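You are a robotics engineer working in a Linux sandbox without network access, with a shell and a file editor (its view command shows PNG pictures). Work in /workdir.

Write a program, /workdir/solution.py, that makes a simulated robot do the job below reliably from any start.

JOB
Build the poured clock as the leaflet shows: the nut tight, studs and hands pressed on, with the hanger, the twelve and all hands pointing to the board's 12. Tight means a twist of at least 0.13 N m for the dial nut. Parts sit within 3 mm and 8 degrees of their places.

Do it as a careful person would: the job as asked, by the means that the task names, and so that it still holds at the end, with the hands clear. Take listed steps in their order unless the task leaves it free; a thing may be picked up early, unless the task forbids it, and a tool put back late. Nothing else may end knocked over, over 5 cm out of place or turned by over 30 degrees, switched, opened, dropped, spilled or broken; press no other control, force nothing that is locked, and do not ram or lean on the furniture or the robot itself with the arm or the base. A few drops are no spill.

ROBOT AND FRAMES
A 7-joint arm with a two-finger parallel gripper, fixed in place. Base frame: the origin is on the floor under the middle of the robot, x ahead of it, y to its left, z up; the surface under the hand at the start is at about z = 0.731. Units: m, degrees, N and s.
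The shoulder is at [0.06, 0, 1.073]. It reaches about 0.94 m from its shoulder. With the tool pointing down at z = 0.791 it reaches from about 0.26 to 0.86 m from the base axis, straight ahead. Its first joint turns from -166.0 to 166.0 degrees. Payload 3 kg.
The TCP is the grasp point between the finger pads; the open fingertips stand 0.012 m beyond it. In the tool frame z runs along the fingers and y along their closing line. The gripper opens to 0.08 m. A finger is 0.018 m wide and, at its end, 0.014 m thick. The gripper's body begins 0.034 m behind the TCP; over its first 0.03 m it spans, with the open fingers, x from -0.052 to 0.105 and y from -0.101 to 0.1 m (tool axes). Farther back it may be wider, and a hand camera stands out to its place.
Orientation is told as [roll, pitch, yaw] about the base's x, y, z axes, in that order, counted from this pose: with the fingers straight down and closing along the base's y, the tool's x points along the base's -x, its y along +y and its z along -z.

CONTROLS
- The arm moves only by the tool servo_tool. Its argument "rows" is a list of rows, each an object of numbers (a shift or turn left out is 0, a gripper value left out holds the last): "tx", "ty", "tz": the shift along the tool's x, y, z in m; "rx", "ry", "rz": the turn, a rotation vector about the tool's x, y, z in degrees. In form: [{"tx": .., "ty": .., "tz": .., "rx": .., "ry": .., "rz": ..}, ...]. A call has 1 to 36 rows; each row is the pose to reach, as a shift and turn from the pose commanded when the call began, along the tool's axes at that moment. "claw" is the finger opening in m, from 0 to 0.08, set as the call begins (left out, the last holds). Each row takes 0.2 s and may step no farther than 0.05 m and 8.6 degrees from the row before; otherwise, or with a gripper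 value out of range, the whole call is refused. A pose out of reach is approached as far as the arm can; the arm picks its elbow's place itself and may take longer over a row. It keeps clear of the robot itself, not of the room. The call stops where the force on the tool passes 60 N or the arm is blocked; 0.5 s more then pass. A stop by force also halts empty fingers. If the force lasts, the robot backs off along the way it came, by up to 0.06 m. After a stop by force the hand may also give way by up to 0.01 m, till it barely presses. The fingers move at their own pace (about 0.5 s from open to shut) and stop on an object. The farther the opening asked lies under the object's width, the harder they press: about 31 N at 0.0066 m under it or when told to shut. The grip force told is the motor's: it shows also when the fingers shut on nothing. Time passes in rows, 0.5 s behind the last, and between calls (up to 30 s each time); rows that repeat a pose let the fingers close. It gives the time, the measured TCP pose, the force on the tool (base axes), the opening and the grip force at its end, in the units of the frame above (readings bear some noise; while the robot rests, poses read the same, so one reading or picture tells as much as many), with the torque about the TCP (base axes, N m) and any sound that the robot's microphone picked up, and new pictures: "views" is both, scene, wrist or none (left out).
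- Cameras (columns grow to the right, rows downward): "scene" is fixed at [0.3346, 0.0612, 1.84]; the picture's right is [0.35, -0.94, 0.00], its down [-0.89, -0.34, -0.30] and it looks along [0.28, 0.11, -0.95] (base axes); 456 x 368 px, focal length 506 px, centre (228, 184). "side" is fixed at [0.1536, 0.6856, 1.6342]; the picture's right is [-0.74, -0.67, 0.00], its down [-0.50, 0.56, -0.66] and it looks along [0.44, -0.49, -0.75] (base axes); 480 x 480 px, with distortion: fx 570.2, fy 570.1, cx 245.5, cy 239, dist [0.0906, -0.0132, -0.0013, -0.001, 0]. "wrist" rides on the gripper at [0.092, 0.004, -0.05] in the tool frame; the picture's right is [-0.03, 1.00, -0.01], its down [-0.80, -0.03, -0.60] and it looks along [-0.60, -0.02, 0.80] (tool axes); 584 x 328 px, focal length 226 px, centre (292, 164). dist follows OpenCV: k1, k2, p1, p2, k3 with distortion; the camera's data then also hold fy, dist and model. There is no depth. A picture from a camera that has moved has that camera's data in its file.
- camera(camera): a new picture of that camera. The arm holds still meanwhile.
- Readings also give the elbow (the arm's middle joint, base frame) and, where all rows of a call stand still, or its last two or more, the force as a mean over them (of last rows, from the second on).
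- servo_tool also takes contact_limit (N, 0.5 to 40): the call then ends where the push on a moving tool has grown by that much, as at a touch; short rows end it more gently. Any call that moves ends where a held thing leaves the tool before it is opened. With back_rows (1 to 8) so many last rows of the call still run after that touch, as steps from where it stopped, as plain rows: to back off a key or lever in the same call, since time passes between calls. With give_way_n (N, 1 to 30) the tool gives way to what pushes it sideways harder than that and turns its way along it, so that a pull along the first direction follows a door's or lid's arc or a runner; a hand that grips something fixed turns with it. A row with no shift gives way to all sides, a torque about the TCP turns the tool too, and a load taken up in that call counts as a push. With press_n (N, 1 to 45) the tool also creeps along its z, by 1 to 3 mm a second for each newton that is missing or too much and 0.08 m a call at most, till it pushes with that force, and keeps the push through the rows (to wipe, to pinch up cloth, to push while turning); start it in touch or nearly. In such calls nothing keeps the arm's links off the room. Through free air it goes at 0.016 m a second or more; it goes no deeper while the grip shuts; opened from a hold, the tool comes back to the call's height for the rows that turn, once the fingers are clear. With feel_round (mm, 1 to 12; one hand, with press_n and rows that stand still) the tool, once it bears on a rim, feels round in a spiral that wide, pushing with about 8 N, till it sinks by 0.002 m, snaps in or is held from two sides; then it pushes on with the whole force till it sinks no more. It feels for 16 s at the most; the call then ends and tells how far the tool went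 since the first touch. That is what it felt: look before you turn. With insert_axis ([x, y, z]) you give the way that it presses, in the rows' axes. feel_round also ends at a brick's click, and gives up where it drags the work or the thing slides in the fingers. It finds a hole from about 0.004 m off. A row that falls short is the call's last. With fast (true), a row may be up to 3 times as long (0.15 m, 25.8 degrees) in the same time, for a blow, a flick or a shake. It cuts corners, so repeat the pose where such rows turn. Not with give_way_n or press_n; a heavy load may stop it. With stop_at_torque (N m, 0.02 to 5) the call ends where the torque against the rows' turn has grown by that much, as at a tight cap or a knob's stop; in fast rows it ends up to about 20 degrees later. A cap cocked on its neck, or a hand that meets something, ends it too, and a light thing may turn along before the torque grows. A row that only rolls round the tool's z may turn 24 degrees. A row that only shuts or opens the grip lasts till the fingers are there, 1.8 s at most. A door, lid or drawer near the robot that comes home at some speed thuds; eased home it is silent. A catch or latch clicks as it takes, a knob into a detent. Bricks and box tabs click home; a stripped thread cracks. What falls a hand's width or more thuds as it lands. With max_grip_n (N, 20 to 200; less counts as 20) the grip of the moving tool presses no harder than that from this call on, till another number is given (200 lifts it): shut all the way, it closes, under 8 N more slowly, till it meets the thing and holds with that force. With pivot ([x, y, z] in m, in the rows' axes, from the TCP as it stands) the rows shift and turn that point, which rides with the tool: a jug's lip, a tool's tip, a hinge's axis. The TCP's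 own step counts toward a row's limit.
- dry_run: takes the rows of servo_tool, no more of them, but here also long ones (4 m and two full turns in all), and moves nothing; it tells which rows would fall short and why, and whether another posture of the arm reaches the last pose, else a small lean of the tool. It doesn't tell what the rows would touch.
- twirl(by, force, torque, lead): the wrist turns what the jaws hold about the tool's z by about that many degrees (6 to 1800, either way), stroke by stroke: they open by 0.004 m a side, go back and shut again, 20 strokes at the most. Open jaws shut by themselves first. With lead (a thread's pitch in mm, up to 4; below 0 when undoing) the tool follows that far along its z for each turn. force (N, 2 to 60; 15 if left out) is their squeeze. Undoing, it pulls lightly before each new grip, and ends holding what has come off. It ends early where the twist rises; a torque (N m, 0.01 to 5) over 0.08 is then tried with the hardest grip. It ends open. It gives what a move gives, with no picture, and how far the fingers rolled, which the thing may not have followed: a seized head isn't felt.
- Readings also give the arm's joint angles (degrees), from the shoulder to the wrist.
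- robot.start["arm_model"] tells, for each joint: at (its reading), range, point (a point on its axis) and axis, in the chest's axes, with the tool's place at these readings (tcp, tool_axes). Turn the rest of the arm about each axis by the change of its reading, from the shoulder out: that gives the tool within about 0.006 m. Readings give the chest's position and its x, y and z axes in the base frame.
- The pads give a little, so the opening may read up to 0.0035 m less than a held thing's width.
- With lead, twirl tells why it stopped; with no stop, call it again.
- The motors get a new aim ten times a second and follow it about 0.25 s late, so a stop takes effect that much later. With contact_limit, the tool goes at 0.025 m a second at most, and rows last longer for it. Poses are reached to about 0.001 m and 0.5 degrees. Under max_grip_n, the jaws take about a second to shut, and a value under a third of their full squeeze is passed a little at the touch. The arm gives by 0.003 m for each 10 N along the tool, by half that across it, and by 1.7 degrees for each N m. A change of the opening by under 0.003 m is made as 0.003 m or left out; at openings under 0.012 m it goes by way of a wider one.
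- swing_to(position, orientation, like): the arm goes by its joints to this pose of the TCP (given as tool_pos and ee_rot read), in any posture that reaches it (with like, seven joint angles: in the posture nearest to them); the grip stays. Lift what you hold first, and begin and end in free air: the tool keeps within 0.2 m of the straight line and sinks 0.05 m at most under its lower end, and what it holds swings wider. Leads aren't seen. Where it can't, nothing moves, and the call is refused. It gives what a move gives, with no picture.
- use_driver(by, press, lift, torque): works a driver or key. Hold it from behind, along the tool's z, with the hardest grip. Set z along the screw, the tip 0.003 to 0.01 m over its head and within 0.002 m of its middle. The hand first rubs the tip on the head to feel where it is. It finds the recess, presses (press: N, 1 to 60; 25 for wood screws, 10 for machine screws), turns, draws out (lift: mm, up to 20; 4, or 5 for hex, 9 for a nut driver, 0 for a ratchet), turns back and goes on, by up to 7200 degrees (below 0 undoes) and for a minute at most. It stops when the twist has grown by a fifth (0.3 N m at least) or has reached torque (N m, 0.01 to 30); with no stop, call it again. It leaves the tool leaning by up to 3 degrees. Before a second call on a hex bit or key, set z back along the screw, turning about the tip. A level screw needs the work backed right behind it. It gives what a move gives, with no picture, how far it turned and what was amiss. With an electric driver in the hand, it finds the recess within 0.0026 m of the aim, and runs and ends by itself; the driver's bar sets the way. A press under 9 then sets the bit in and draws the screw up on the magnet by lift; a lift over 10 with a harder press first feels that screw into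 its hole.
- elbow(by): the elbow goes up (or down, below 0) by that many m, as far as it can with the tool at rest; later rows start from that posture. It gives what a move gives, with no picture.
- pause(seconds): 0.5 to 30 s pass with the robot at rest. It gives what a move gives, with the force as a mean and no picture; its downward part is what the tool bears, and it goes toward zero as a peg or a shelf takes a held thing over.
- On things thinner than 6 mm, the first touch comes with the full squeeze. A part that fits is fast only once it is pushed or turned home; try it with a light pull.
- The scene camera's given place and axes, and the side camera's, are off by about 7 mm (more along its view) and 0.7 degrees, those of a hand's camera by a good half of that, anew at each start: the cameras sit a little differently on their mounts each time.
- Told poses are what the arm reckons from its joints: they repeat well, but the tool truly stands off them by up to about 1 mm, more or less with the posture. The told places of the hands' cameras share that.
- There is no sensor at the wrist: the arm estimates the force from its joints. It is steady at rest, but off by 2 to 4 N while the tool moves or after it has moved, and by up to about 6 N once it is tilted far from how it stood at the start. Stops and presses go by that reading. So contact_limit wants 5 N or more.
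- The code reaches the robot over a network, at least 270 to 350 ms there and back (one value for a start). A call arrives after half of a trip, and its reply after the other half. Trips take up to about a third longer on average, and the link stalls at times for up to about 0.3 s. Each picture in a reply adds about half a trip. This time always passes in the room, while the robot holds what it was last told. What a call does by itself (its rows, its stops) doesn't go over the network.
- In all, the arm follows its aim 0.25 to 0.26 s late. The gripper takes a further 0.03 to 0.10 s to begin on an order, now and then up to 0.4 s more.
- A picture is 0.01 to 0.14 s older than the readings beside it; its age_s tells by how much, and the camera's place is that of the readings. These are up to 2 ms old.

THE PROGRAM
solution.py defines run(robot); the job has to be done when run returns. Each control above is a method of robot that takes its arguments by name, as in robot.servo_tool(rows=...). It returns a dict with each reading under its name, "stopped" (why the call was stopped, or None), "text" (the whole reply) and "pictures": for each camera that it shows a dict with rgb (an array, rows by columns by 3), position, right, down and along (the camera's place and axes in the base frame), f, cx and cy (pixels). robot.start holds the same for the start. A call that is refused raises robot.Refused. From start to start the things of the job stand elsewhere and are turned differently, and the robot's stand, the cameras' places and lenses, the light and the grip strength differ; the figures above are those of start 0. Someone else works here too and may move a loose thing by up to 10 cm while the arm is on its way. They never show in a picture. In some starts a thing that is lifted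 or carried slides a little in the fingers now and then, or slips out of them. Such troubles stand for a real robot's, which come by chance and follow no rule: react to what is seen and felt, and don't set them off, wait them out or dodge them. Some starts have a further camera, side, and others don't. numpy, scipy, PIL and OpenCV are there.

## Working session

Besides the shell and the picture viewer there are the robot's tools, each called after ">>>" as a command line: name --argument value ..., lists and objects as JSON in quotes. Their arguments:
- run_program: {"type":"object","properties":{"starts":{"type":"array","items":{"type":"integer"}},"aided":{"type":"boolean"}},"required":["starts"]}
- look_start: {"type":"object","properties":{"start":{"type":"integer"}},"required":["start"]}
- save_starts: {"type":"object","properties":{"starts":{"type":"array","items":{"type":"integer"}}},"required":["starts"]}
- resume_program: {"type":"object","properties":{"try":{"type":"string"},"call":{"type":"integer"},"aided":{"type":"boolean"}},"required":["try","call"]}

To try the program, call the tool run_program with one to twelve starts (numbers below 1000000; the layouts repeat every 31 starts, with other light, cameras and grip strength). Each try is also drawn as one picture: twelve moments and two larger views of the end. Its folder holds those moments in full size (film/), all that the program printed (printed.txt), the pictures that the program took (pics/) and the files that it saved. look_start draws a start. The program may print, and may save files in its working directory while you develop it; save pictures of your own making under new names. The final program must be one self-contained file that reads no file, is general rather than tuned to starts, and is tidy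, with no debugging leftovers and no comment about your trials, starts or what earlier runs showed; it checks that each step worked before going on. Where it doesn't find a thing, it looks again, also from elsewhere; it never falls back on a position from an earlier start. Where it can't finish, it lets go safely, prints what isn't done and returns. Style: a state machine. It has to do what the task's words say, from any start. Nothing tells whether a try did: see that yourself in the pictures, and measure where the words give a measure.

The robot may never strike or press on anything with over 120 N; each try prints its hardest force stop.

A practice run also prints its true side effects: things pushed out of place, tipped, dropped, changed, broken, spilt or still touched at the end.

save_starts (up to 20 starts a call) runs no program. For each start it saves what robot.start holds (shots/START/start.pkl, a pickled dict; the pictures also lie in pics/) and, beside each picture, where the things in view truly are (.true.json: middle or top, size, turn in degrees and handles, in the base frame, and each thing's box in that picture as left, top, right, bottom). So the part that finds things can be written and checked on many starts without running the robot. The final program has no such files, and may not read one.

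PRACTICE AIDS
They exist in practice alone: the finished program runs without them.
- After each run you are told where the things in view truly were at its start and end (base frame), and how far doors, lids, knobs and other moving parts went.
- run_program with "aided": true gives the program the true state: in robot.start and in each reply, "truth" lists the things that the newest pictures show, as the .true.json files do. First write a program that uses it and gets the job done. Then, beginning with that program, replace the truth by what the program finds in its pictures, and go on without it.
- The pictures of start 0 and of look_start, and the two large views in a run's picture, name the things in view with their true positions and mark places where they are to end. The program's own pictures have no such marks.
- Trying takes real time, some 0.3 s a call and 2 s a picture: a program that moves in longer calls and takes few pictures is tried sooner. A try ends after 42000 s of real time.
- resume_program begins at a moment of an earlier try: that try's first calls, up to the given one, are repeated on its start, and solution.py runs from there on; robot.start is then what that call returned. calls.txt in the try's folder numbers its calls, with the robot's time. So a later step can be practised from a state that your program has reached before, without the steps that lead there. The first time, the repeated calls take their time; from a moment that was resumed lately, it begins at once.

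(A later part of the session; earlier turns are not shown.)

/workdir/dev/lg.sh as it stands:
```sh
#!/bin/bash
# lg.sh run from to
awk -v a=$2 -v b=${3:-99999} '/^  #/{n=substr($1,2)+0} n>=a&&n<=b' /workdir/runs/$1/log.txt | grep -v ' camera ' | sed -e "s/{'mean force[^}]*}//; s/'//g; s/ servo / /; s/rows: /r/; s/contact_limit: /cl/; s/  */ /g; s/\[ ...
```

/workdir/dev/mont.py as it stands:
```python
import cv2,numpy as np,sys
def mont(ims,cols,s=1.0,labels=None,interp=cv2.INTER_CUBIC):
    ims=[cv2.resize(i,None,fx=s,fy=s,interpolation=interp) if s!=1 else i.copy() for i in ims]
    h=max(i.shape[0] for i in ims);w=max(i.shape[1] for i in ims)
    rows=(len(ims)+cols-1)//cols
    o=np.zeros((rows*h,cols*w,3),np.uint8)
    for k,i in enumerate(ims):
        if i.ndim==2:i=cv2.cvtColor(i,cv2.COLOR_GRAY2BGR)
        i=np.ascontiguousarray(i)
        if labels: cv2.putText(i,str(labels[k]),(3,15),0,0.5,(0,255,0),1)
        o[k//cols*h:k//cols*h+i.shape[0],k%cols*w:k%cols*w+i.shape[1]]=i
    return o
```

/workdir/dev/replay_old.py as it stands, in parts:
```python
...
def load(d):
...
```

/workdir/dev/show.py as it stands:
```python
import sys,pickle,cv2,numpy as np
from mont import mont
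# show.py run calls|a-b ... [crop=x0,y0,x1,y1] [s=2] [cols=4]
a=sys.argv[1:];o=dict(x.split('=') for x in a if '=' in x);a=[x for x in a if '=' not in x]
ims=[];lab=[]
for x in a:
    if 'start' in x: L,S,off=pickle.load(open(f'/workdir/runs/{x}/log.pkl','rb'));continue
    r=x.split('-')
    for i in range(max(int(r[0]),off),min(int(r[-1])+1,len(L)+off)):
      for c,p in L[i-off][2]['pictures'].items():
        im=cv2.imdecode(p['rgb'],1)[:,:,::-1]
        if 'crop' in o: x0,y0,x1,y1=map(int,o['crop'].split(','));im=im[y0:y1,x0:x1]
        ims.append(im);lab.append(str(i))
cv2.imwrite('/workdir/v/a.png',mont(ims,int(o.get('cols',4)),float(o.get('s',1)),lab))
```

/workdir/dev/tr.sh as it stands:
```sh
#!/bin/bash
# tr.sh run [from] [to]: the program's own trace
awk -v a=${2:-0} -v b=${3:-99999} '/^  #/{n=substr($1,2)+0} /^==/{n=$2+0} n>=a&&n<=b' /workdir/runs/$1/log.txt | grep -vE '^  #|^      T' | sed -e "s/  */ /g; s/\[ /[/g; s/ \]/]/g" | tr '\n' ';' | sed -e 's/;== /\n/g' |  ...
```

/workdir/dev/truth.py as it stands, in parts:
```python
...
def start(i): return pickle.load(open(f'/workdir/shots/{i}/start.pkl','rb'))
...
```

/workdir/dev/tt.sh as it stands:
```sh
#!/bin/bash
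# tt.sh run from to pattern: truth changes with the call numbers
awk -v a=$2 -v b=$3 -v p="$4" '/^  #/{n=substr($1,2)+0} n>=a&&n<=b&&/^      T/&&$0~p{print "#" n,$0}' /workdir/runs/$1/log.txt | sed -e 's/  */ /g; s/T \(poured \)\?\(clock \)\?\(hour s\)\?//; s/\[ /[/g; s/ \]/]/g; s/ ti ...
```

```bash
cd /workdir/dev; ./lg.sh 027_start0 334 400 200; ./lg.sh 027_start1 42 60 200;  ./lg.sh 027_start4 42 60 200
```

```text
 examine 1.04 0.88 [-134.7 -320.9 12. ] 0.0
== 334 stud at 9 : grip
 #335 619s {r2} [-134.5 -320.2 53.3] [-0.2 0. 0. ] F [0.6, 0.8, 0.4] o 59.8 0.0 
 before grip 0.85 [0.1 -0.1 0.1] 180.0
 #337 621s {r1, claw: 0.024} [-135.4 -320.4 53.2] [-0.2 0.1 0. ] F [0.4, 1.1, -0.8] o 24.1 0.1 
 #338 622s {r1} [-134.6 -320.4 45.3] [-0.2 0.1 0. ] F [1.0, 0.9, -0.5] o 24.1 0.0 
 #339 623s {r1} [-134.9 -321.6 43.3] [-0.2 0.1 0. ] F [1.0, 0.7, -1.0] o 24.1 0.1 
 #340 624s {r1} [-134.7 -320.4 41.2] [-0.2 0.2 0. ] F [0.7, -1.0, -0.6] o 24.1 0.0 
 #341 626s {r5, cl8.0} [-134.8 -321. 27. ] [-0.2 0.2 -0.1] F [1.1, -0.8, 0.3] o 24.1 0.1 
 #342 627s {r1, claw: 0.0} [-134.8 -320.9 27.1] [-0.2 0.1 0. ] F [1.1, -0.8, 0.4] o 9.9 31.3 
 hold [-0.3 -0. 14.3] -1.48 31.3
 in hand 1.0 [-0.2 0. 0. ] 0.0
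 #344 629s {r3} [-134.5 -320.9 53.6] [-0.2 0.1 -0.1] F [1.7, 0.5, 0.2] o 0.0 24.5 stopped in row 3: the held thing left the tool; the commanded pose is now the measured one {stopped in row 3: the held
 TROUBLE grip a move was stopped in row 3: the held thing left the tool; the commanded pose is now the measured one
== 344 stud at 9 : recover
== 344 stud at 9 : finish
 #345 631s {r3} [-134. -320.3 159.4] [-0.2 0.1 0. ] F [0.6, 1.1, -0.8] o 0.0 24.4 
 #42 77s {r2} [-18.1 157.3 36.5] [-0.1 0. 15.1] F [1.2, 1.8, 2.6] o 35.7 0.0 
 #43 78s {r1} [-17.9 157.5 34.3] [-0.1 -0.1 15.1] F [0.8, 1.8, 3.2] o 35.7 0.0 
 #44 79s {r1} [-18. 157.4 32. ] [-0.1 0. 15.1] F [0.4, 1.7, 2.9] o 35.7 0.1 
 #45 80s {r2, cl8.0} [-18.1 157.4 26.9] [-0.1 -0.1 15.1] F [0.3, 1.1, 3.3] o 35.7 0.0 
 #46 81s {r1, claw: 0.0275} [-18.2 157.4 26.9] [-0.1 -0.1 15.1] F [0.4, 1.0, 3.4] o 27.7 0.0 
 #47 87s {r1, claw: 0.0224} [-18.2 157.3 26.9] [-0.1 -0.1 15.1] F [0.4, 1.0, 3.3] o 22.7 0.1 
 T rubber [-18. 157.2 17.6] yaw 2 tilt 0 z [16.5 18.6]
 #48 88s {r1, claw: 0.0275} [-18.2 157.3 26.9] [-0.1 -0.1 15.1] F [0.3, 1.2, 3.4] o 27.7 0.1 
 #49 89s {r1, claw: 0.0221} [-18.2 157.4 26.9] [-0.1 0. 15.1] F [0.1, 1.6, 3.3] o 22.6 3.5 
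 T rubber [-18. 157.2 18.6] yaw 2 tilt 4 z [16.5 19.7]
 hold [-0.4 0.2 10.4] -0.44 3.5
 T rubber [-18. 158.3 18.6] yaw 2 tilt 7 z [16.5 20.7]
 in hand 0.63 [-2.9 -0.1 0. ] -0.0
 #51 90s {r3} [-17.7 157.3 34. ] [-0.1 -0.1 15.1] F [0.2, 1.9, 0.6] o 22.1 0.7 stopped in row 1: the held thing left the tool; the commanded pose is now the measured one {stopped in row 1: the held th
 T rubber [-18. 157.2 25.9] yaw 2 tilt 0 z [23.8 29. ]
 TROUBLE grip a move was stopped in row 1: the held thing left the tool; the commanded pose is now the measured one
== 51 rubber : recover
== 51 rubber : finish
 #52 92s {r3} [-18.1 157.3 138.4] [-0.1 -0.1 15.1] F [-0.1, 1.0, -2.1] o 22.1 1.5 
 T rubber [-18. 157.2 131.1] yaw 2 tilt 0 z [128. 133.2]
 #42 72s {r1} [-19.9 159.4 32.3] [-0.1 0. 15.2] F [-0.9, 0.9, -2.1] o 36.3 0.1 
 #43 73s {r2, cl8.0} [-19.7 159.5 27.1] [-0.1 0. 15.2] F [-0.3, 0.4, -3.0] o 36.3 0.1 
 #44 74s {r1, claw: 0.0279} [-19.8 159.4 27.2] [-0.1 0. 15.2] F [-0.4, 0.5, -2.9] o 28.1 0.1 
 #45 75s {r1, claw: 0.0228} [-19.8 159.4 27.1] [-0.1 0. 15.2] F [-0.2, 0.4, -2.9] o 23.0 0.1 
 T rubber [-20.4 159.8 17.4] yaw 1 tilt 0 z [16.4 19.5]
 #46 76s {r1, claw: 0.0279} [-19.8 159.4 27.2] [-0.1 0. 15.2] F [-0.4, 0.4, -2.9] o 28.1 0.1 
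 #47 77s {r1, claw: 0.0225} [-19.7 159.5 27.2] [-0.1 0. 15.2] F [-0.3, 0.5, -3.0] o 23.0 2.1 
 T rubber [-20.4 159.8 17.4] yaw 1 tilt 1 z [16.4 19.5]
 hold [0.1 0.6 10.9] -0.38 2.1
 T rubber [-20.4 159.8 18.4] yaw -0 tilt 1 z [16.4 21.5]
 in hand 0.63 [-3.4 0.2 0. ] -0.0
 #49 79s {r3} [-19.5 159.2 29.5] [-0.2 0. 15.2] F [-1.3, -0.1, -2.1] o 22.6 0.6 stopped in row 1: the held thing left the tool; the commanded pose is now the measured one {stopped in row 1: the held t
 T rubber [-19.5 159.3 21.5] yaw -0 tilt 1 z [18.4 23.6]
 TROUBLE grip a move was stopped in row 1: the held thing left the tool; the commanded pose is now the measured one
== 49 rubber : recover
== 49 rubber : finish
 #50 80s {r3} [-20.3 159.1 131.8] [-0.1 0. 15.2] F [-2.6, 0.0, -4.0] o 22.6 1.4 
 T rubber [-20.4 159.8 123.2] yaw -0 tilt 1 z [121.1 126.2]
```

```bash
cd /workdir/dev; for r in 0 2 6 7; do echo "--- $r"; ./tr.sh 027_start$r 0 999 330 | grep -E 'survey|face|tighten|slacken|hanger : check|washer : check' | grep -vE 'next step|grip face'; done
```

```text
--- 0
== 0 hanger : survey; board 0.85; calibrated 0.94 0.95 [2. -0.4 5.]; scene 0.96 [-14. 16.3 6.5]
30 hanger : check; sight 0.9 [-0.2 0.2 -0.1] -0.0 shaft 0.87 [0.2 0.3 0.]; check 0.89 0.88 [-0.1 0.4 -0.2] 0.02
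57 rubber washer : check; sight 0.91 [-0.3 -0.2 0.1] -0.01 shaft 0.86 [0.1 0. 0.]; check 0.62 0.86 [0. 0.2 -0.3] 0.0
61 face : find; examine 1.07 0.95 [30.5 -273.1 55.6] 3.54
63 face : turn face
68 face : find; examine 1.07 0.95 [30.6 -272.7 55.5] 27.07
70 face : turn face
75 face : lay face; face in hand 0.93 [-0.8 0.4 0.] 0.74 5.8; face down [0.8 -0.9 -0.1] [0.4 4. 0.3]
88 face : check; sight 0.99 [0. -0.4 70.2] 0.17 shaft 0.81 [-0.1 0. 0.]; check 0.97 0.99 [0.3 -0.3 -0.2] 0.16
112 brass washer : check; sight 0.99 [0.2 -0.3 70.3] 0.14 shaft 0.78 [-0.1 0. 0.]; check 0.89 0.84 [-0.2 0.2 0.1] 0.0
171 dial nut : aim face; sight 0.97 [0.5 -0.2 70.3] 1.35 shaft 0.88 [0. 0.1 0.]
180 dial nut : aim face; sight 0.97 [0.5 -0.6 70.2] 3.1 shaft 0.89 [0.3 -0.1 0.]
184 dial nut : tighten; stroke 0 280; stroke 1 143; stroke 2 74; stroke 3 84; sight 0.98 [0.2 -0.6 70.2] 2.03 shaft 0.85 [-0.3 -0.2 0.]
--- 2
== 0 hanger : survey; board 0.86; calibrated 0.93 0.99 [1.7 -1.1 0.8]; scene 0.97 [-19.8 3.3 1.]
30 hanger : check; sight 0.91 [0. -0. 0.1] -0.02 shaft 0.79 [0.3 -0. 0.]; check 0.87 0.94 [0.2 -0.4 -0.] 0.14
57 rubber washer : check; sight 0.9 [-0.4 0.2 0.] 0.04 shaft 0.89 [0. -0.4 0.]; check 0.64 0.76 [-0.3 0.6 -0.2] 0.0
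61 face : find; examine 1.02 0.97 [29.8 -271.7 55.7] 1.04
63 face : turn face
69 face : find; examine 1.0 0.97 [32.3 -272.1 55.6] 26.88
72 face : turn face
77 face : lay face; face in hand 0.87 [1.4 -0.8 0.] 0.18 5.9; face down [0.5 0.6 -0.9] [-2.6 3.1 4.]
90 face : check; sight 0.96 [0.3 -0.5 70.2] 0.29 shaft 0.78 [-0.1 -0.1 0.]; check 1.09 0.96 [0.4 -0.4 -0.3] 0.29
114 brass washer : check; sight 0.99 [0.4 -0.3 70.3] 0.28 shaft 0.76 [0.2 -0. 0.]; check 0.89 0.89 [-0.1 -0.4 0.3] 0.0
173 dial nut : aim face; sight 0.98 [-0.5 -0.7 70.2] -3.36 shaft 0.92 [-0.5 -0.2 0.]
182 dial nut : aim face; sight 0.98 [1. 0.2 70.3] 2.71 shaft 0.88 [0.4 0.1 0.]
186 dial nut : tighten; stroke 1 216; stroke 2 23; stroke 3 13; sight 0.98 [-0.2 -0.4 70.3] 2.09 shaft 0.85 [-0.4 0.2 0.]
--- 6
== 0 hanger : survey; board 0.65; calibrated 0.94 0.97 [-2.4 -1.7 2.3]; scene 0.89 [8.8 -5.6 -9.8]
31 hanger : check; sight 0.91 [0. -0. -0.1] 0.01 shaft 0.85 [-0. -0. 0.]; check 0.91 0.89 [-0.8 -0.2 -0.2] -0.06
61 rubber washer : check; sight 0.92 [0. -0. -0.] -0.01 shaft 0.71 [0.2 -0.1 0.]; check 0.36 0.47 [-0.3 -0.6 -1.5] 0.0
65 face : find; examine 1.02 0.98 [23.7 -270.5 55.7] -10.52
67 face : turn face
73 face : find; examine 1.06 0.98 [26.4 -268.8 55.5] 27.24
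76 face : turn face
81 face : lay face; face in hand 0.14 [14.5 7.5 0.] 11.77 5.8; face down [0.1 0.4 -0.1] [-1.8 0.1 1.6]
93 face : check; sight 0.98 [0.4 -0.4 70.2] 0.12 shaft 0.89 [0. -0.3 0.]; check 1.06 0.98 [0.4 0.2 -0.3] 0.13
117 brass washer : check; sight 0.98 [0.4 -0. 70.2] 0.09 shaft 0.9 [-0.1 0.2 0.]; check 0.93 0.82 [0.6 0. -0.2] 0.0
176 dial nut : aim face; sight 0.98 [0.5 0.4 70.1] -3.94 shaft 0.91 [0. 0.3 0.]
185 dial nut : aim face; sight 1.0 [0.2 -0.1 70.1] 3.06 shaft 0.92 [-0.1 -0. 0.]
189 dial nut : tighten; stroke 1 239; stroke 2 49; stroke 3 8; sight 1.0 [0.4 0. 70.2] 2.92 shaft 0.84 [0. 0.1 0.]
--- 7
== 0 hanger : survey; board 0.76; calibrated 0.93 0.93 [-0.3 -0.3 -1.1]; scene 0.87 [3.3 -15.7 -12.7]
30 hanger : check; sight 0.92 [0.2 0.1 -0.1] 0.01 shaft 0.87 [0.2 0.2 0.]; check 0.93 0.94 [-0.5 -0.1 -0.5] -0.2
61 rubber washer : check; sight 0.92 [-0.3 0. -0.1] 0.01 shaft 0.91 [0.1 0.2 0.]; check 0.68 0.81 [0.1 -0.1 -0.6] 0.0
65 face : find; examine 1.01 0.95 [29.1 -275.7 55.7] 166.56
67 face : turn face
73 face : find; examine 1.02 0.93 [28.2 -276.4 55.6] 66.76
75 face : turn face
80 face : find; examine 1.04 0.96 [28.6 -276.8 55.5] 27.28
82 face : turn face
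87 face : lay face; face in hand 0.89 [0.4 0.2 0.] 0.5 5.5; face down [-0.4 0.2 -0.2] [-3.4 0. -1.2]
100 face : check; sight 0.99 [0.4 -1.3 70.3] 0.41 shaft 0.77 [0.1 -0.8 0.]; check 1.05 0.98 [0.4 -0.4 -0.2] 0.41
124 brass washer : check; sight 0.98 [0.2 -0.4 70.2] 0.39 shaft 0.74 [-0. -0. 0.]; check 0.91 0.9 [-0.1 0.5 -0.3] 0.0
183 dial nut : aim face; sight 1.0 [0.4 1.3 70.1] -2.56 shaft 0.8 [-0.1 0.8 0.]
192 dial nut : aim face; sight 0.99 [0.3 0.5 70.2] -0.74 shaft 0.84 [-0.1 -0.1 0.]
201 dial nut : aim face; sight 0.99 [0.4 0.5 70.2] -0.44 shaft 0.82 [0.1 -0.2 0.]
210 dial nut : aim face; sight 0.99 [0.4 0.6 70.3] -0.22 shaft 0.84 [-0.1 0. 0.]
214 dial nut : tighten; stroke 1 153; stroke 0 280; stroke 1 7; stroke 2 77; stroke 3 22; sight 0.97 [0.3 0.5 70.2] -8.12 shaft 0.86 [-0.3 0.3 0.]
248 dial nut : slacken
265 dial nut : aim face; sight 0.97 [0.7 0.8 70.3] -6.82 shaft 0.84 [0.4 0.4 0.]
275 dial nut : aim face; sight 0.98 [-0.8 0.5 70.1] 6.01 shaft 0.9 [-0.7 0. 0.]
284 dial nut : aim face; sight 1.0 [0.7 0.6 70.2] 7.77 shaft 0.85 [0.5 -0.1 0.]
288 dial nut : tighten; stroke 0 280; stroke 1 255; stroke 2 25; stroke 3 32; sight 1.0 [0.2 0.2 70.1] 6.21 shaft 0.85 [0. -0.4 0.]
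318 dial nut : slacken
335 dial nut : aim face; sight 0.99 [-0. 1.1 70.2] 6.68 shaft 0.85 [-0.1 0.4 0.]
340 dial nut : tighten; stroke 0 280; stroke 1 214; stroke 2 80; stroke 3 34; sight 1.0 [0.2 0.6 70.2] 4.85 shaft 0.85 [-0. 0.2 0.]
370 dial nut : slacken
387 dial nut : aim face; sight 0.98 [-0.3 0.3 70.2] 5.85 shaft 0.84 [-0.2 0.2 0.]
397 dial nut : aim face; sight 1.0 [0.1 0.1 70.3] 1.99 shaft 0.77 [0.4 -0.2 0.]
401 dial nut : tighten; stroke 0 280; stroke 1 172; stroke 2 12; stroke 3 19; sight 0.99 [-0.6 -0.3 70.2] 0.73 shaft 0.85 [-0.3 -0.4 0.]
```

```bash
cd /workdir/dev; ./tt.sh 027_start7 178 250 'face|hanger|nut|movement' | sed -e 's/\[[^]]* \([0-9.]*\)\]/\1/g; s/dial //g; s/yaw //g'; grep -A3 '#344' ../runs/027_start0/log.txt | cut -c1-500; python3 show.py 027_start6 58-64 88-92 027_start1 50 027_start4 48 cols=3 s=0.9
```

```text
#180 nut 81.4 -49;#180 movement 77.1 -0;#181 hanger 59.9 -2;#181 face 73.9 -2;#181 nut 81.4 85;#181 movement 78.2 -1;#190 movement 77.1 -1;#191 hanger 59.9 -1;#191 face 73.9 -1;#191 nut 81.4 86;#191 movement 77.1 1;#192 movement 78.2 1;#199 movement 77.1 1;#200 hanger 59.9 -0;#200 face 73.9 -0;#200 nut 81.4 87;#201 movement 78.2 1;#208 movement 77.1 1;#210 movement 78.2 1;#222 hanger 59.9 -0;#222 nut 81.4 87;#222 movement 78.2 1;#223 hanger 59.9 -1;#223 face 73.9 -2;#223 nut 81.4 -9;#223 movement 78.2 1;#228 hanger 59.9 -6;#228 face 73.9 -9;#228 nut 81.4 -28;#228 movement 78.2 -1;#232 hanger 59.9 -5;#232 face 73.9 -8;#233 hanger 59.9 -4;#233 face 73.9 -7;#233 nut 81.4 -11;#233 movement 78.2 1;#237 face 73.9 -8;#237 nut 81.4 -14;#238 nut 81.4 -13;#240 hanger 59.9 -5;#240 nut 81.4 -14;#240 movement 78.2 1;#241 hanger 59.9 -5;#241 nut 81.4 -10;#241 movement 78.2 1;#242 hanger 59.9 -4;
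  #344 629s servo {'rows': 3} [-134.5 -320.9   53.6] [-0.2  0.1 -0.1] F [1.7, 0.5, 0.2] o 0.0 24.5 stopped in row 3: the held thing left the tool; the commanded pose is now the measured one {'stopped in row 3': 'the held thing left the tool; the commanded pose is now the measured one'}
  TROUBLE grip a move was stopped in row 3: the held thing left the tool; the commanded pose is now the measured one
== 344 stud at 9 : recover
== 344 stud at 9 : finish
```

View /workdir/v/a.png

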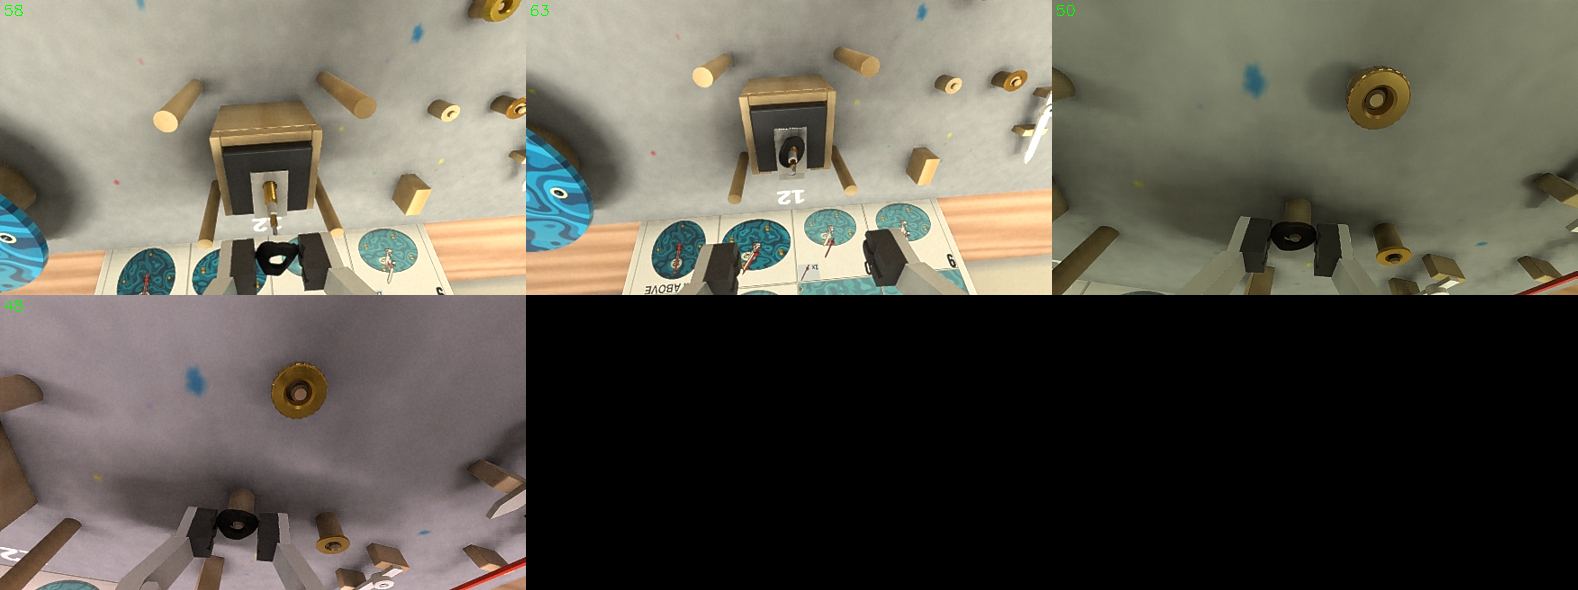

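```bash
cd /workdir/dev; f() { ./tt.sh $1 $2 $3 'nut' | sed -e 's/\[[^]]* \([0-9.]*\)\]/\1/g; s/dial nut //g; s/yaw //g'; }; f 027_start0 160 220; f 027_start2 165 215; f 027_start6 165 215; f 027_start7 250 440; ./lg.sh 027_start6 44 62 160; ./tt.sh 027_start6 62 200 rubber; grep -h 'hold' ../runs/027_start*/log.txt | awk '{print $NF}' | tr '\n' ' '; python3 show.py 027_start6 62-65 027_start0 58-61 027_start2 58-61 027_start7 62-65 crop=230,110,350,230 cols=4 s=3
```

```text
#160 83.4 -128;#163 83.4 -128;#164 82.3 -48;#168 82.3 -48;#169 82.3 84;#178 82.3 84;#192 82.3 85;#193 81.2 164;#198 81.2 21;#203 81.2 -45;#206 81.2 -46;#207 81.2 -52;
#165 83.9 -133;#166 82.9 -53;#171 81.9 79;#194 81.9 80;#195 81.9 -134;#196 81.9 -134;#199 81.9 -134;#200 81.9 -156;#201 81.9 -155;
#165 83. 51;#169 83. 131;#170 82. 131;#174 82. -96;#175 81. -96;#198 81. 25;#203 81. -24;#207 81. -28;#208 81. -29;
#258 81.4 -90;#263 82.5 -170;#273 82.5 -170;#274 82.5 -170;#297 82.5 -90 tilt 1;#298 81.4 -90;#302 81.4 22;#306 81.4 21;#307 81.4 -6;#310 81.4 -6;#311 81.4 -11;#328 81.4 -92;#333 82.5 -172;#349 82.5 -92;#350 81.4 -92;#354 81.4 59;#359 81.4 -15;#362 81.4 -16;#363 81.4 -15;#379 81.4 -16;#380 81.4 -126;#384 81.4 -126;#385 82.5 154;#410 81.4 -126;#415 81.4 64;#420 81.4 52;#423 81.4 51;#424 81.4 35;
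 #44 83s {r1} [-19.6 160.4 32.7] [0. 0. 15.] F [0.3, 0.8, 0.7] o 36.0 0.0 
 #45 84s {r2, cl8.0} [-19.7 160.5 26.5] [0. 0. 15.1] F [0.3, 1.3, 0.1] o 36.0 0.0 
 #46 86s {r1, claw: 0.0278} [-19.7 160.5 26.8] [0. 0. 15.] F [0.3, 1.3, 0.3] o 28.0 0.1 
 #47 86s {r1, claw: 0.0227} [-19.7 160.5 26.7] [0. 0. 15.] F [0.4, 1.3, 0.1] o 23.0 0.1 
 T rubber [-20.3 160.4 17.1] yaw 1 tilt 0 z [16.1 19.2]
 #48 88s {r1, claw: 0.0278} [-19.7 160.5 26.7] [0. 0. 15.] F [0.4, 1.0, 0.1] o 28.2 0.0 
 #49 89s {r1, claw: 0.0224} [-19.7 160.5 26.7] [0. 0. 15.] F [0.3, 1.2, 0.1] o 22.2 0.9 stopped in row 1: the held thing left the tool; the commanded pose is no
 T rubber [-20.3 160.4 18.1] yaw -0 tilt 0 z [16.1 21.2]
 #50 90s {r1, claw: 0.0278} [-19.7 160.5 26.7] [0. 0. 15.] F [-0.1, 1.2, 0.2] o 27.4 0.0 
 T rubber [-19.6 161.2 17.1] yaw -0 tilt 0 z [16.1 19.2]
 #51 91s {r1, claw: 0.0221} [-19.7 160.5 26.7] [0. 0. 15.] F [0.2, 1.1, 0.2] o 20.2 1.8 stopped in row 1: the held thing left the tool; the commanded pose is no
 T rubber [-20.3 160.4 20.2] yaw -2 tilt 0 z [16.1 24.3]
 hold [0.1 -0.1 10.6] -3.1 1.8
 T rubber [-19.6 161.2 20.2] yaw -1 tilt 1 z [16.1 23.3]
 in hand 0.15 [0.6 -0. 0. ] 0.0
 #53 93s {r3} [-19.9 160.7 52. ] [0. 0. 15.] F [-0.2, 0.2, -0.6] o 20.5 1.3 
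 T rubber [-20.3 160.4 44.9] yaw -1 tilt 1 z [41.8 49. ]
== 53 rubber : carry
 #54 96s {r7} [0.3 -0.5 131. ] [0. 0. 0.1] F [-0.5, 1.1, 0.1] o 20.5 1.0 
 T rubber [0.3 0.7 124.2] yaw -16 tilt 0 z [120.1 128.4]
 #55 97s {r1} [0.2 -0.1 124.7] [-0.1 0. 0.1] F [0.0, 1.4, -0.1] o 20.5 1.5 
 T rubber [0.3 0.7 118.1] yaw -16 tilt 0 z [113.9 122.2]
 #56 98s {r1} [0.4 -0.2 122.8] [-0.1 0. 0.1] F [0.1, 1.5, 0.3] o 20.5 1.2 
 T rubber [0.3 0.7 116. ] yaw -16 tilt 0 z [111.9 120.1]
 #57 99s {r1} [0.4 0. 120.7] [-0.1 0. 0.1] F [0.5, 1.7, 0.4] o 20.5 0.8 
 T rubber [0.3 0.7 113.9] yaw -16 tilt 0 z [109.8 118.1]
 in hand 0.24 [2.1 -0. 0. ] 0.0
== 58 rubber : lower
 #59 103s {r13, cl6} [0.4 -0.2 81.1] [0. 0. 0.1] F [-0.1, 0.0, 1.4] o 23.2 0.1 
 T hanger [18.6 0.3 59.3] yaw -0 tilt 0 z [51.1 67.6]
 T rubber [0.3 0.7 81. ] yaw -9 tilt 38 z [71.7 89.2]
 lowered [0.3 0. 2.1] -0.0 [-0.1 0. 1.4] 
== 59 rubber : let go
 #60 105s {r1, claw: 0.032} [0.3 -0.1 81.1] [0. 0. 0.1] F [-0.2, 0.2, 1.3] o 32.2 0.0 
 #61 106s {r4} [0.1 -0.2 127.2] [0. 0. 0.1] F [-1.4, 1.9, -0.5] o 32.2 0.0 
== 61 rubber : check
 #62 108s {r1, claw: 0.06} [15.3 0.3 154. ] [0. 0. 0.1] F [-1.2, 2.0, 0.4] o 60.2 0.2 
#87 rubber [0.3 0.7 81.] yaw -9 tilt 35;#88 rubber [0.3 0.7 68.6] yaw -6;#91 rubber [0.4 -0.8 68.6] yaw -6;#139 rubber [1.1 0. 69.6] yaw -6 tilt 1;#140 rubber [1.1 0. 68.6] yaw -6;#144 rubber [1.1 0. 68.6] yaw -7;#154 rubber [1.1 0. 68.6] yaw -8;#159 rubber [0.4 -0.8 68.6] yaw -7;#164 rubber [1.1 0. 68.6] yaw -7;#169 rubber [0.3 0.7 69.6] yaw -8;#170 rubber [0.3 0.7 68.6] yaw -8;#174 rubber [0.3 0.7 69.6] yaw -10;#175 rubber [0.3 0.7 68.6] yaw -10;#184 rubber [0.3 0.7 68.6] yaw -3;
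31.4 1.2 31.0 30.8 30.8 31.3 30.6 31.3 43.0 3.5 42.1 1.3 42.6 42.0 42.0 41.8 41.6 41.9 42.6 42.0 42.0 32.9 2.1 43.9 1.8 44.2 44.1 43.9 44.0 43.8 44.6 43.7 43.8 43.8 35.2 1.2 34.8 34.9 34.7 34.9 34.9 34.7 35.4 35.0 35.0 
```

View /workdir/v/a.png

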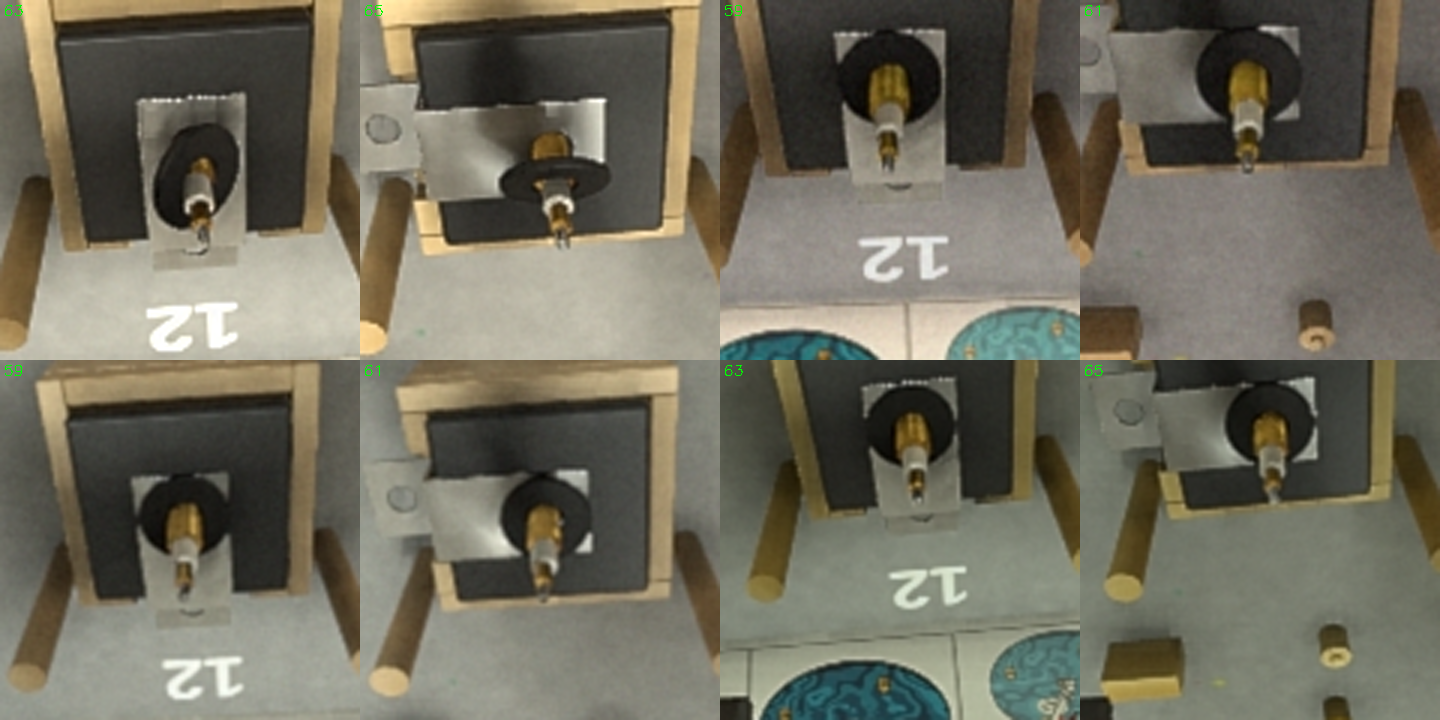

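```bash
cd /workdir/dev; ./tr.sh 027_start6 355 999 260 | grep -v 'next step'; ./tt.sh 027_start6 390 460 minute; python3 show.py 027_start6 82-87 027_start7 88-93 cols=2 s=1.6
```

```text
 p -1.9 [-2.2 -0.7 6.8]; p -2.6 [-0.2 -0.1 8.6]
358 stud at 9 : check; sight 0.88 [0.2 0.1 70.2] 2.93 shaft 0.91 [-0.1 0.1 0.]; check 1.07 0.93 [-0.2 0.2 -0.1] 2.93
362 hour hand : find; examine 1.05 0.95 [-94.7 275.4 14.2] 165.54
364 hour hand : grip; before grip 0.98 [-0.1 0. -0.] 180.0; hold [-0.9 0.2 12.4] -0.75 43.7; in hand 0.89 [0.5 0.1 -0.] -0.12
374 hour hand : carry; in hand 0.83 [0.3 0.1 0.] -0.24
380 hour hand : lower; lowered [-0.4 0.1 1.8] 1.75 [-2.3 0.5 1.2] 
381 hour hand : press hand; p 0.0 [0. 0. 0.]; p 0.0 [0.5 0.2 2.]; p -0.1 [-1.1 -0.8 5.4]; p -0.1 [-2.6 -1.3 7.3]; p -0.1 [0.3 -0.2 9.3]; p -0.2 [-1.6 -0.3 11.]; p -0.2 [-1.6 -1.3 14.]; p -0.2 [-2.4 -1.6 15.6]; p -0.3 [-1.8 -0.7 18.]; p -0.3 [-2.4 -1.2 19.6]; p
392 hour hand : let go
394 hour hand : check; sight 0.86 [0.3 -0.1 70.1] 2.83 shaft 0.88 [0.1 -0. 0.]; check 0.94 0.87 [0.1 -0.2 0.3] -0.89
399 minute hand : find; examine 0.9 0.96 [10.9 273.4 14.1] 13.85
401 minute hand : grip; before grip 0.96 [-0.2 -0.1 0.2] 180.0; hold [-0.2 -0. 13.4] -1.0 43.8; in hand 0.92 [0. -0.1 0.] 0.04
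411 minute hand : carry; in hand 0.94 [-0.3 -0.2 -0.] -3.47
416 minute hand : lower; lowered [0.1 -0.3 1.7] 1.7 [-0.2 0.8 0.5] 
417 minute hand : press hand; p 0.0 [0. 0. 0.]; p -0.1 [-1.3 -0.3 3.]; p -0.1 [-0.5 0.8 4.]; p -0.1 [-0.3 -0.8 5.5]; p -0.2 [-2.1 -0.3 8.7]; p -0.3 [-0.7 -0.7 9.9]; p -1.2 [-2.1 -2.1 11.7]
424 minute hand : let go
426 minute hand : check; sight 0.84 [0.4 -0.1 70.1] 2.93 shaft 0.54 [0.4 0.1 0.]; check 1.04 0.9 [-0.1 -0.3 0.4] -3.76
430 second hand : find; examine 1.07 0.99 [-62.4 350.8 14.1] 18.97
432 second hand : grip; before grip 0.98 [-0. 0. 0.] 180.0; hold [0. -0.5 13.4] -1.08 43.8; in hand 0.7 [-0.2 -0.1 0.] -0.84
442 second hand : carry; in hand 0.84 [0.6 -0.2 0.] -0.82
447 second hand : lower; lowered [-0.1 0.1 1.2] 1.24 [-2.3 0.2 3.8] 
448 second hand : press hand; p 0.0 [0. 0. 0.]; p 0.0 [-1. -0.1 1.8]; p -0.1 [-2.5 -1.2 4.9]; p -0.2 [-1.7 -1.9 6.3]; p -1.4 [-0.2 -0.7 6.]
453 second hand : let go
455 second hand : check; sight 0.8 [0. -0. 70.] 2.81 shaft 0.25 [-0.1 -0. 0.]; check 1.1 0.94 [0. -0.1 -0.] -0.62
459 - : finish;

#411 minute hand [38.5 278.8 41.8] yaw 11;#412 minute hand [28.3 -1. 123.2] yaw -3;#413 minute hand [28.3 -1. 117.] yaw -3;#414 minute hand [27.6 -1.8 115.] yaw -3;#415 minute hand [27.6 -1.8 112.9] yaw -3;#417 minute hand [28.3 -1. 97.5] yaw -3;#418 minute hand [29.1 -1.7 97.5] yaw -3;#423 minute hand [28.3 -1. 96.4] yaw -3;#450 minute hand [29.1 -1.7 96.4] yaw -3;
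```

View /workdir/v/a.png

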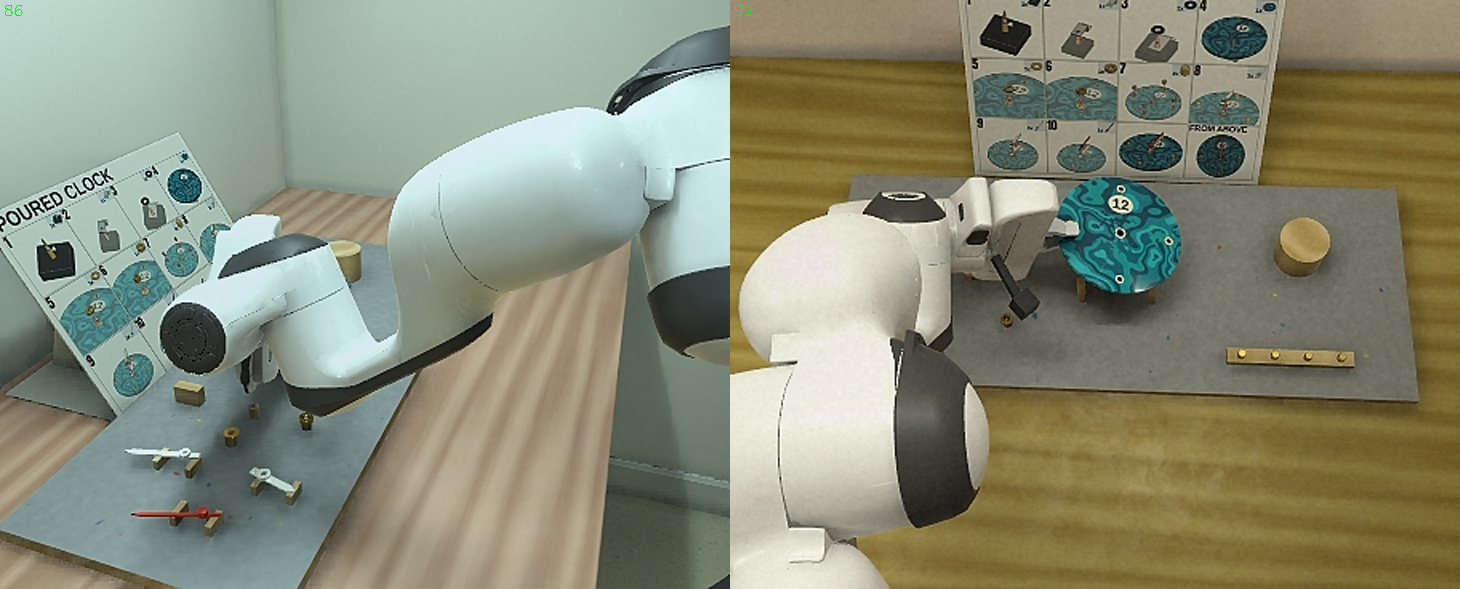

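```bash
cd /workdir/dev; cat > /tmp/c.py <<'E'
import pickle,glob,numpy as np,os
out=[]
for s in sorted(int(d) for d in os.listdir('/workdir/shots')):
    o=pickle.load(open(f'/workdir/shots/{s}/start.pkl','rb'));P=o['pictures']
    out.append(f"{s}:"+','.join('%.2f'%v for v in P['scene']['position'])+(' S'+','.join('%.1f'%v for v in P['side']['position']) if 'side' in P else ''))
print(' | '.join(out))
E
python3 /tmp/c.py; cat lib.py | head -40
```

```text
0:0.33,0.06,1.84 S0.2,0.7,1.6 | 1:0.25,-0.04,1.79 S0.8,0.7,1.8 | 2:0.26,-0.22,1.88 S0.3,-0.9,1.7 | 3:0.41,-0.20,1.81 S0.3,0.5,1.5 | 4:0.52,-0.09,1.86 S-0.0,0.3,1.5 | 5:0.42,-0.01,1.83 S-0.3,0.6,1.6 | 6:-0.08,0.72,1.28 S0.9,-0.3,1.6 | 7:0.24,-0.14,1.78 S0.3,0.4,1.6 | 8:0.35,0.04,1.77 S0.1,0.6,1.5 | 9:0.35,-0.12,1.84 S0.2,-0.7,1.6 | 10:0.14,0.63,1.61 S0.7,-0.2,1.7 | 11:0.29,0.29,1.81 S-0.4,0.4,1.6 | 12:0.42,-0.13,1.63 S-0.1,0.7,1.7 | 13:0.46,0.24,1.81 S0.9,-0.2,1.6 | 14:0.72,0.49,1.83 S-0.2,0.4,1.5 | 15:0.32,0.13,1.84 S-0.3,0.4,1.9 | 16:0.22,0.37,1.83 S-0.3,0.4,1.5 | 17:0.45,-0.03,1.81 S0.4,0.6,1.7 | 18:0.30,-0.21,1.79 S0.2,0.5,1.4 | 19:0.46,0.11,1.83 S0.6,-0.5,1.5 | 20:0.33,0.16,1.84 S0.0,1.2,1.6 | 21:0.50,-0.09,1.85 S-0.1,0.7,1.6 | 22:0.36,0.13,1.86 S-0.1,0.4,1.4 | 23:0.33,0.17,1.79 S-0.3,0.1,1.4 | 24:0.35,0.25,1.80 S-0.3,0.8,1.6 | 25:0.18,-0.36,1.80 S0.6,0.3,1.7 | 26:0.29,0.12,1.81 S-0.1,0.7,1.4 | 27:0.51,-0.04,1.82 S0.4,0.7,1.6 | 28:0.56,-0.13,1.85 S0.1,0.4,1.7 | 29:0.36,0.21,1.88 S0.1,1.1,1.7 | 30:0.53,0.26,1.85 S0.9,-0.3,1.6 | 31:0.71,0.22,1.84 S0.1,0.7,1.5 | 32:0.35,-0.00,1.79 S0.2,-0.6,1.7 | 33:0.46,-0.62,1.82 S-0.1,-0.9,1.9 | 34:0.37,0.06,1.79 S0.1,0.5,1.4 | 35:0.44,-0.19,1.81 S0.2,0.5,1.6 | 36:0.41,-0.16,1.84 S0.2,0.4,1.5 | 37:0.34,0.24,1.81 S0.7,-0.4,1.6 | 38:0.37,0.13,1.79 S0.0,0.5,1.4 | 39:0.42,0.02,1.79 S0.5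,0.9,1.5 | 40:0.43,-0.19,1.86 S0.4,0.5,1.5 | 41:0.43,0.14,1.84 S-0.0,0.6,1.6 | 42:0.19,0.24,1.79 S-0.4,0.8,1.4 | 43:0.08,0.26,1.84 S0.7,-0.1,1.7 | 44:0.34,0.36,1.79 S-0.4,0.7,1.6 | 45:0.30,0.11,1.81 S-0.2,0.5,1.5 | 54:0.20,0.37,1.84 S-0.4,0.4,1.5 | 57:0.40,0.03,1.83 S0.6,-0.5,1.4 | 62:0.52,-0.41,1.62 S0.1,0.5,1.6 | 68:0.31,0.12,1.87 S0.6,-0.4,1.6 | 93:0.45,0.06,1.82 S0.6,0.7,1.6
import glob,sys,pickle,time
from mont import mont
for _f in sorted(glob.glob('/workdir/src/*.py')): exec(compile(open(_f).read(),_f,'exec'))
np.set_printoptions(suppress=True,precision=2,linewidth=200)
def draw(v,E,s=3,box=None,c=None):
    im=cv2.resize(np.ascontiguousarray(v.rgb[:,:,::-1]).clip(0,255).astype(np.uint8),None,fx=s,fy=s,interpolation=cv2.INTER_CUBIC)
    P0=v.project(E[:,:3]);P=(P0+.5)*s-.5;ok=sample(v.open,P0)>.99
    for p,k in zip(P,ok): cv2.circle(im,(int(round(p[0])),int(round(p[1]))),1 if s>1 else 0,(0,255,0) if k else (255,0,255),-1)
    if box:
        P=P[P[:,0]>-1000]
        c=((P.min(0)+P.max(0))/2 if c is None else (v.project(c)+.5)*s).astype(int); x0=int(np.clip(c[0]-box*s//2,0,im.shape[1]-box*s));y0=int(np.clip(c[1]-box*s//2,0,im.shape[0]-box*s)); im=im[y0:y0+box*s,x0:x0+box*s]
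    return im
```

```bash
cd /workdir/dev; ./lg.sh 027_start1 10 32 150 | grep -vE 'T (hour|minute|second|dial|brass|rubber|poured|leaflet)'; python3 show.py 027_start1 11-29 cols=2 s=1.3
```

```text
 calibrated 0.95 0.96 [-1.4 -2.3 6. ]
 scene 0.95 [2.8 -14.4 5.3]
== 10 hanger : find
 #11 30s {r16, claw: 0.06} [119.6 160. 75.2] [-0.1 -0.1 -0.1] F [1.0, 0.9, 0.8] o 60.0 0.0 
 T hanger [89.3 160.3 19.7] yaw 31 tilt 0 z [11.3 28. ]
 T movement [-0.5 0.2 77. ] yaw 0 tilt 0 z [50.9 104.1]
 T work board [-20.2 -0.2 28. ] yaw 0 tilt 0 z [-15.7 70.7]
 examine 0.83 0.79 [72.9 150.3 26.3] 30.98
== 12 hanger : grip
 #13 33s {r5} [83.2 156.4 64.5] [-0.1 8. 31. ] F [1.4, 2.6, 1.1] o 60.0 0.0 
 before grip 0.97 [-0.2 0.2 -0.1] 172.0
 #15 34s {r1, claw: 0.036} [83.3 156.5 64.1] [-0.1 8. 30.8] F [1.5, 2.6, 1.2] o 36.0 0.0 
 #16 36s {r2} [82.3 156.6 46.9] [-0.1 8. 30.8] F [0.4, 1.8, 0.8] o 36.0 0.1 
 #17 37s {r1} [82.2 156.6 44.5] [-0.1 8. 30.8] F [0.6, 2.5, 1.5] o 36.0 0.2 
 #18 38s {r1} [83. 156.5 42.2] [-0.1 8. 30.8] F [0.4, 2.6, 1.3] o 36.0 0.0 
 #19 39s {r2, cl8.0} [83.1 156.8 38.3] [-0.1 8. 30.8] F [0.3, 1.2, 2.5] o 36.0 0.0 
 #20 40s {r1, claw: 0.0} [83.6 156.2 39.5] [0. 8. 30.8] F [-0.6, 0.8, 5.2] o 21.8 43.0 
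 T hanger [90.4 160.3 19.7] yaw 31 tilt 0 z [11.3 28. ]
 T movement [1.7 -1.8 77. ] yaw 0 tilt 0 z [50.9 104.1]
 T work board [-18.1 -1.2 28. ] yaw 0 tilt 0 z [-15.7 70.7]
 hold [9.8 0.7 14.2] -1.24 43.0
 in hand 0.96 [1.2 0.1 0. ] -0.49
 #22 42s {r3} [83. 156.5 63.9] [0. 8. 30.8] F [-0.3, 0.5, 0.7] o 21.8 43.4 
 T hanger [90.3 161.3 44.7] yaw 31 tilt 0 z [35.3 53. ]
 T work board [-19.2 -1.2 28. ] yaw 0 tilt 0 z [-15.7 70.7]
== 22 hanger : carry
 #23 45s {r8} [11.9 -0.6 133.5] [-0.1 8.2 0.1] F [0.2, 1.2, 2.6] o 21.6 42.9 
 T hanger [19.4 -0.5 112.4] yaw 0 tilt 4 z [102. 123.8]
 #24 46s {r1} [12.3 0.1 127.9] [-0.1 8.1 0.2] F [1.4, 0.7, 2.2] o 21.6 43.1 
 T hanger [19.4 -0.5 107.2] yaw 0 tilt 4 z [96.8 117.6]
 #25 47s {r1} [11.9 0.1 125.4] [-0.1 8.1 0.2] F [1.0, 1.0, 1.7] o 21.6 42.6 
 T hanger [19.4 -0.5 105.1] yaw 0 tilt 4 z [93.6 115.5]
 #26 48s {r1} [12.1 0.2 123.3] [-0.1 8.1 0.2] F [0.8, 1.3, 1.4] o 21.6 43.0 
 T hanger [19.4 -0.5 103. ] yaw 0 tilt 4 z [91.6 113.4]
 in hand 0.69 [1.2 0.2 -0. ] -0.11
== 27 hanger : lower
 #28 52s {r14, cl6} [12.2 0. 96.8] [-0.1 8.1 0.1] F [0.2, 1.0, 3.1] o 21.8 42.9 stopped in row 11: touch
 T hanger [19.4 -0.5 75.9] yaw 0 tilt 4 z [65.5 86.3]
 T movement [1.7 -0.8 77. ] yaw 0 tilt 0 z [50.9 104.1]
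 lowered [-0. 0. 16.4] 15.31 [0.2 1. 3.1] 
 #29 57s {r2, press_n: 7, feel_round: 3} [13.1 -0.4 80.7] [0.1 7.6 0.9] F [-0.1, 1.5, 1.9] o 21.8 42.5 stopped in row 2: it sank and bears again, or i
 T hanger [20.4 -0.4 60.3] yaw 0 tilt 3 z [49.9 70.7]
 felt [0.9 -0.4 1. ] stopped in row 2: it sank and bears again, or is held from two sides; the commanded pose is now the measured one
 #30 58s {r1, cl6} [13.1 -0.5 80.7] [0.1 7.6 0.9] F [0.0, 1.7, 1.7] o 21.8 43.0 
 lowered [0.9 -0.5 1. ] -0.09 [0. 1.7 1.7] 
== 30 hanger : let go
 #31 59s {r1, claw: 0.032} [13.1 -0.6 80.7] [0.1 7.6 0.9] F [0.2, 1.5, 1.3] o 31.7 0.1 
 T hanger [21.4 -0.4 59.3] yaw 0 tilt 0 z [50.9 67.6]
 #32 61s {r4} [12.9 -0.5 127.5] [0.1 7.6 0.9] F [-0.2, 0.7, -0.4] o 31.7 0.1 
== 32 hanger : check
```

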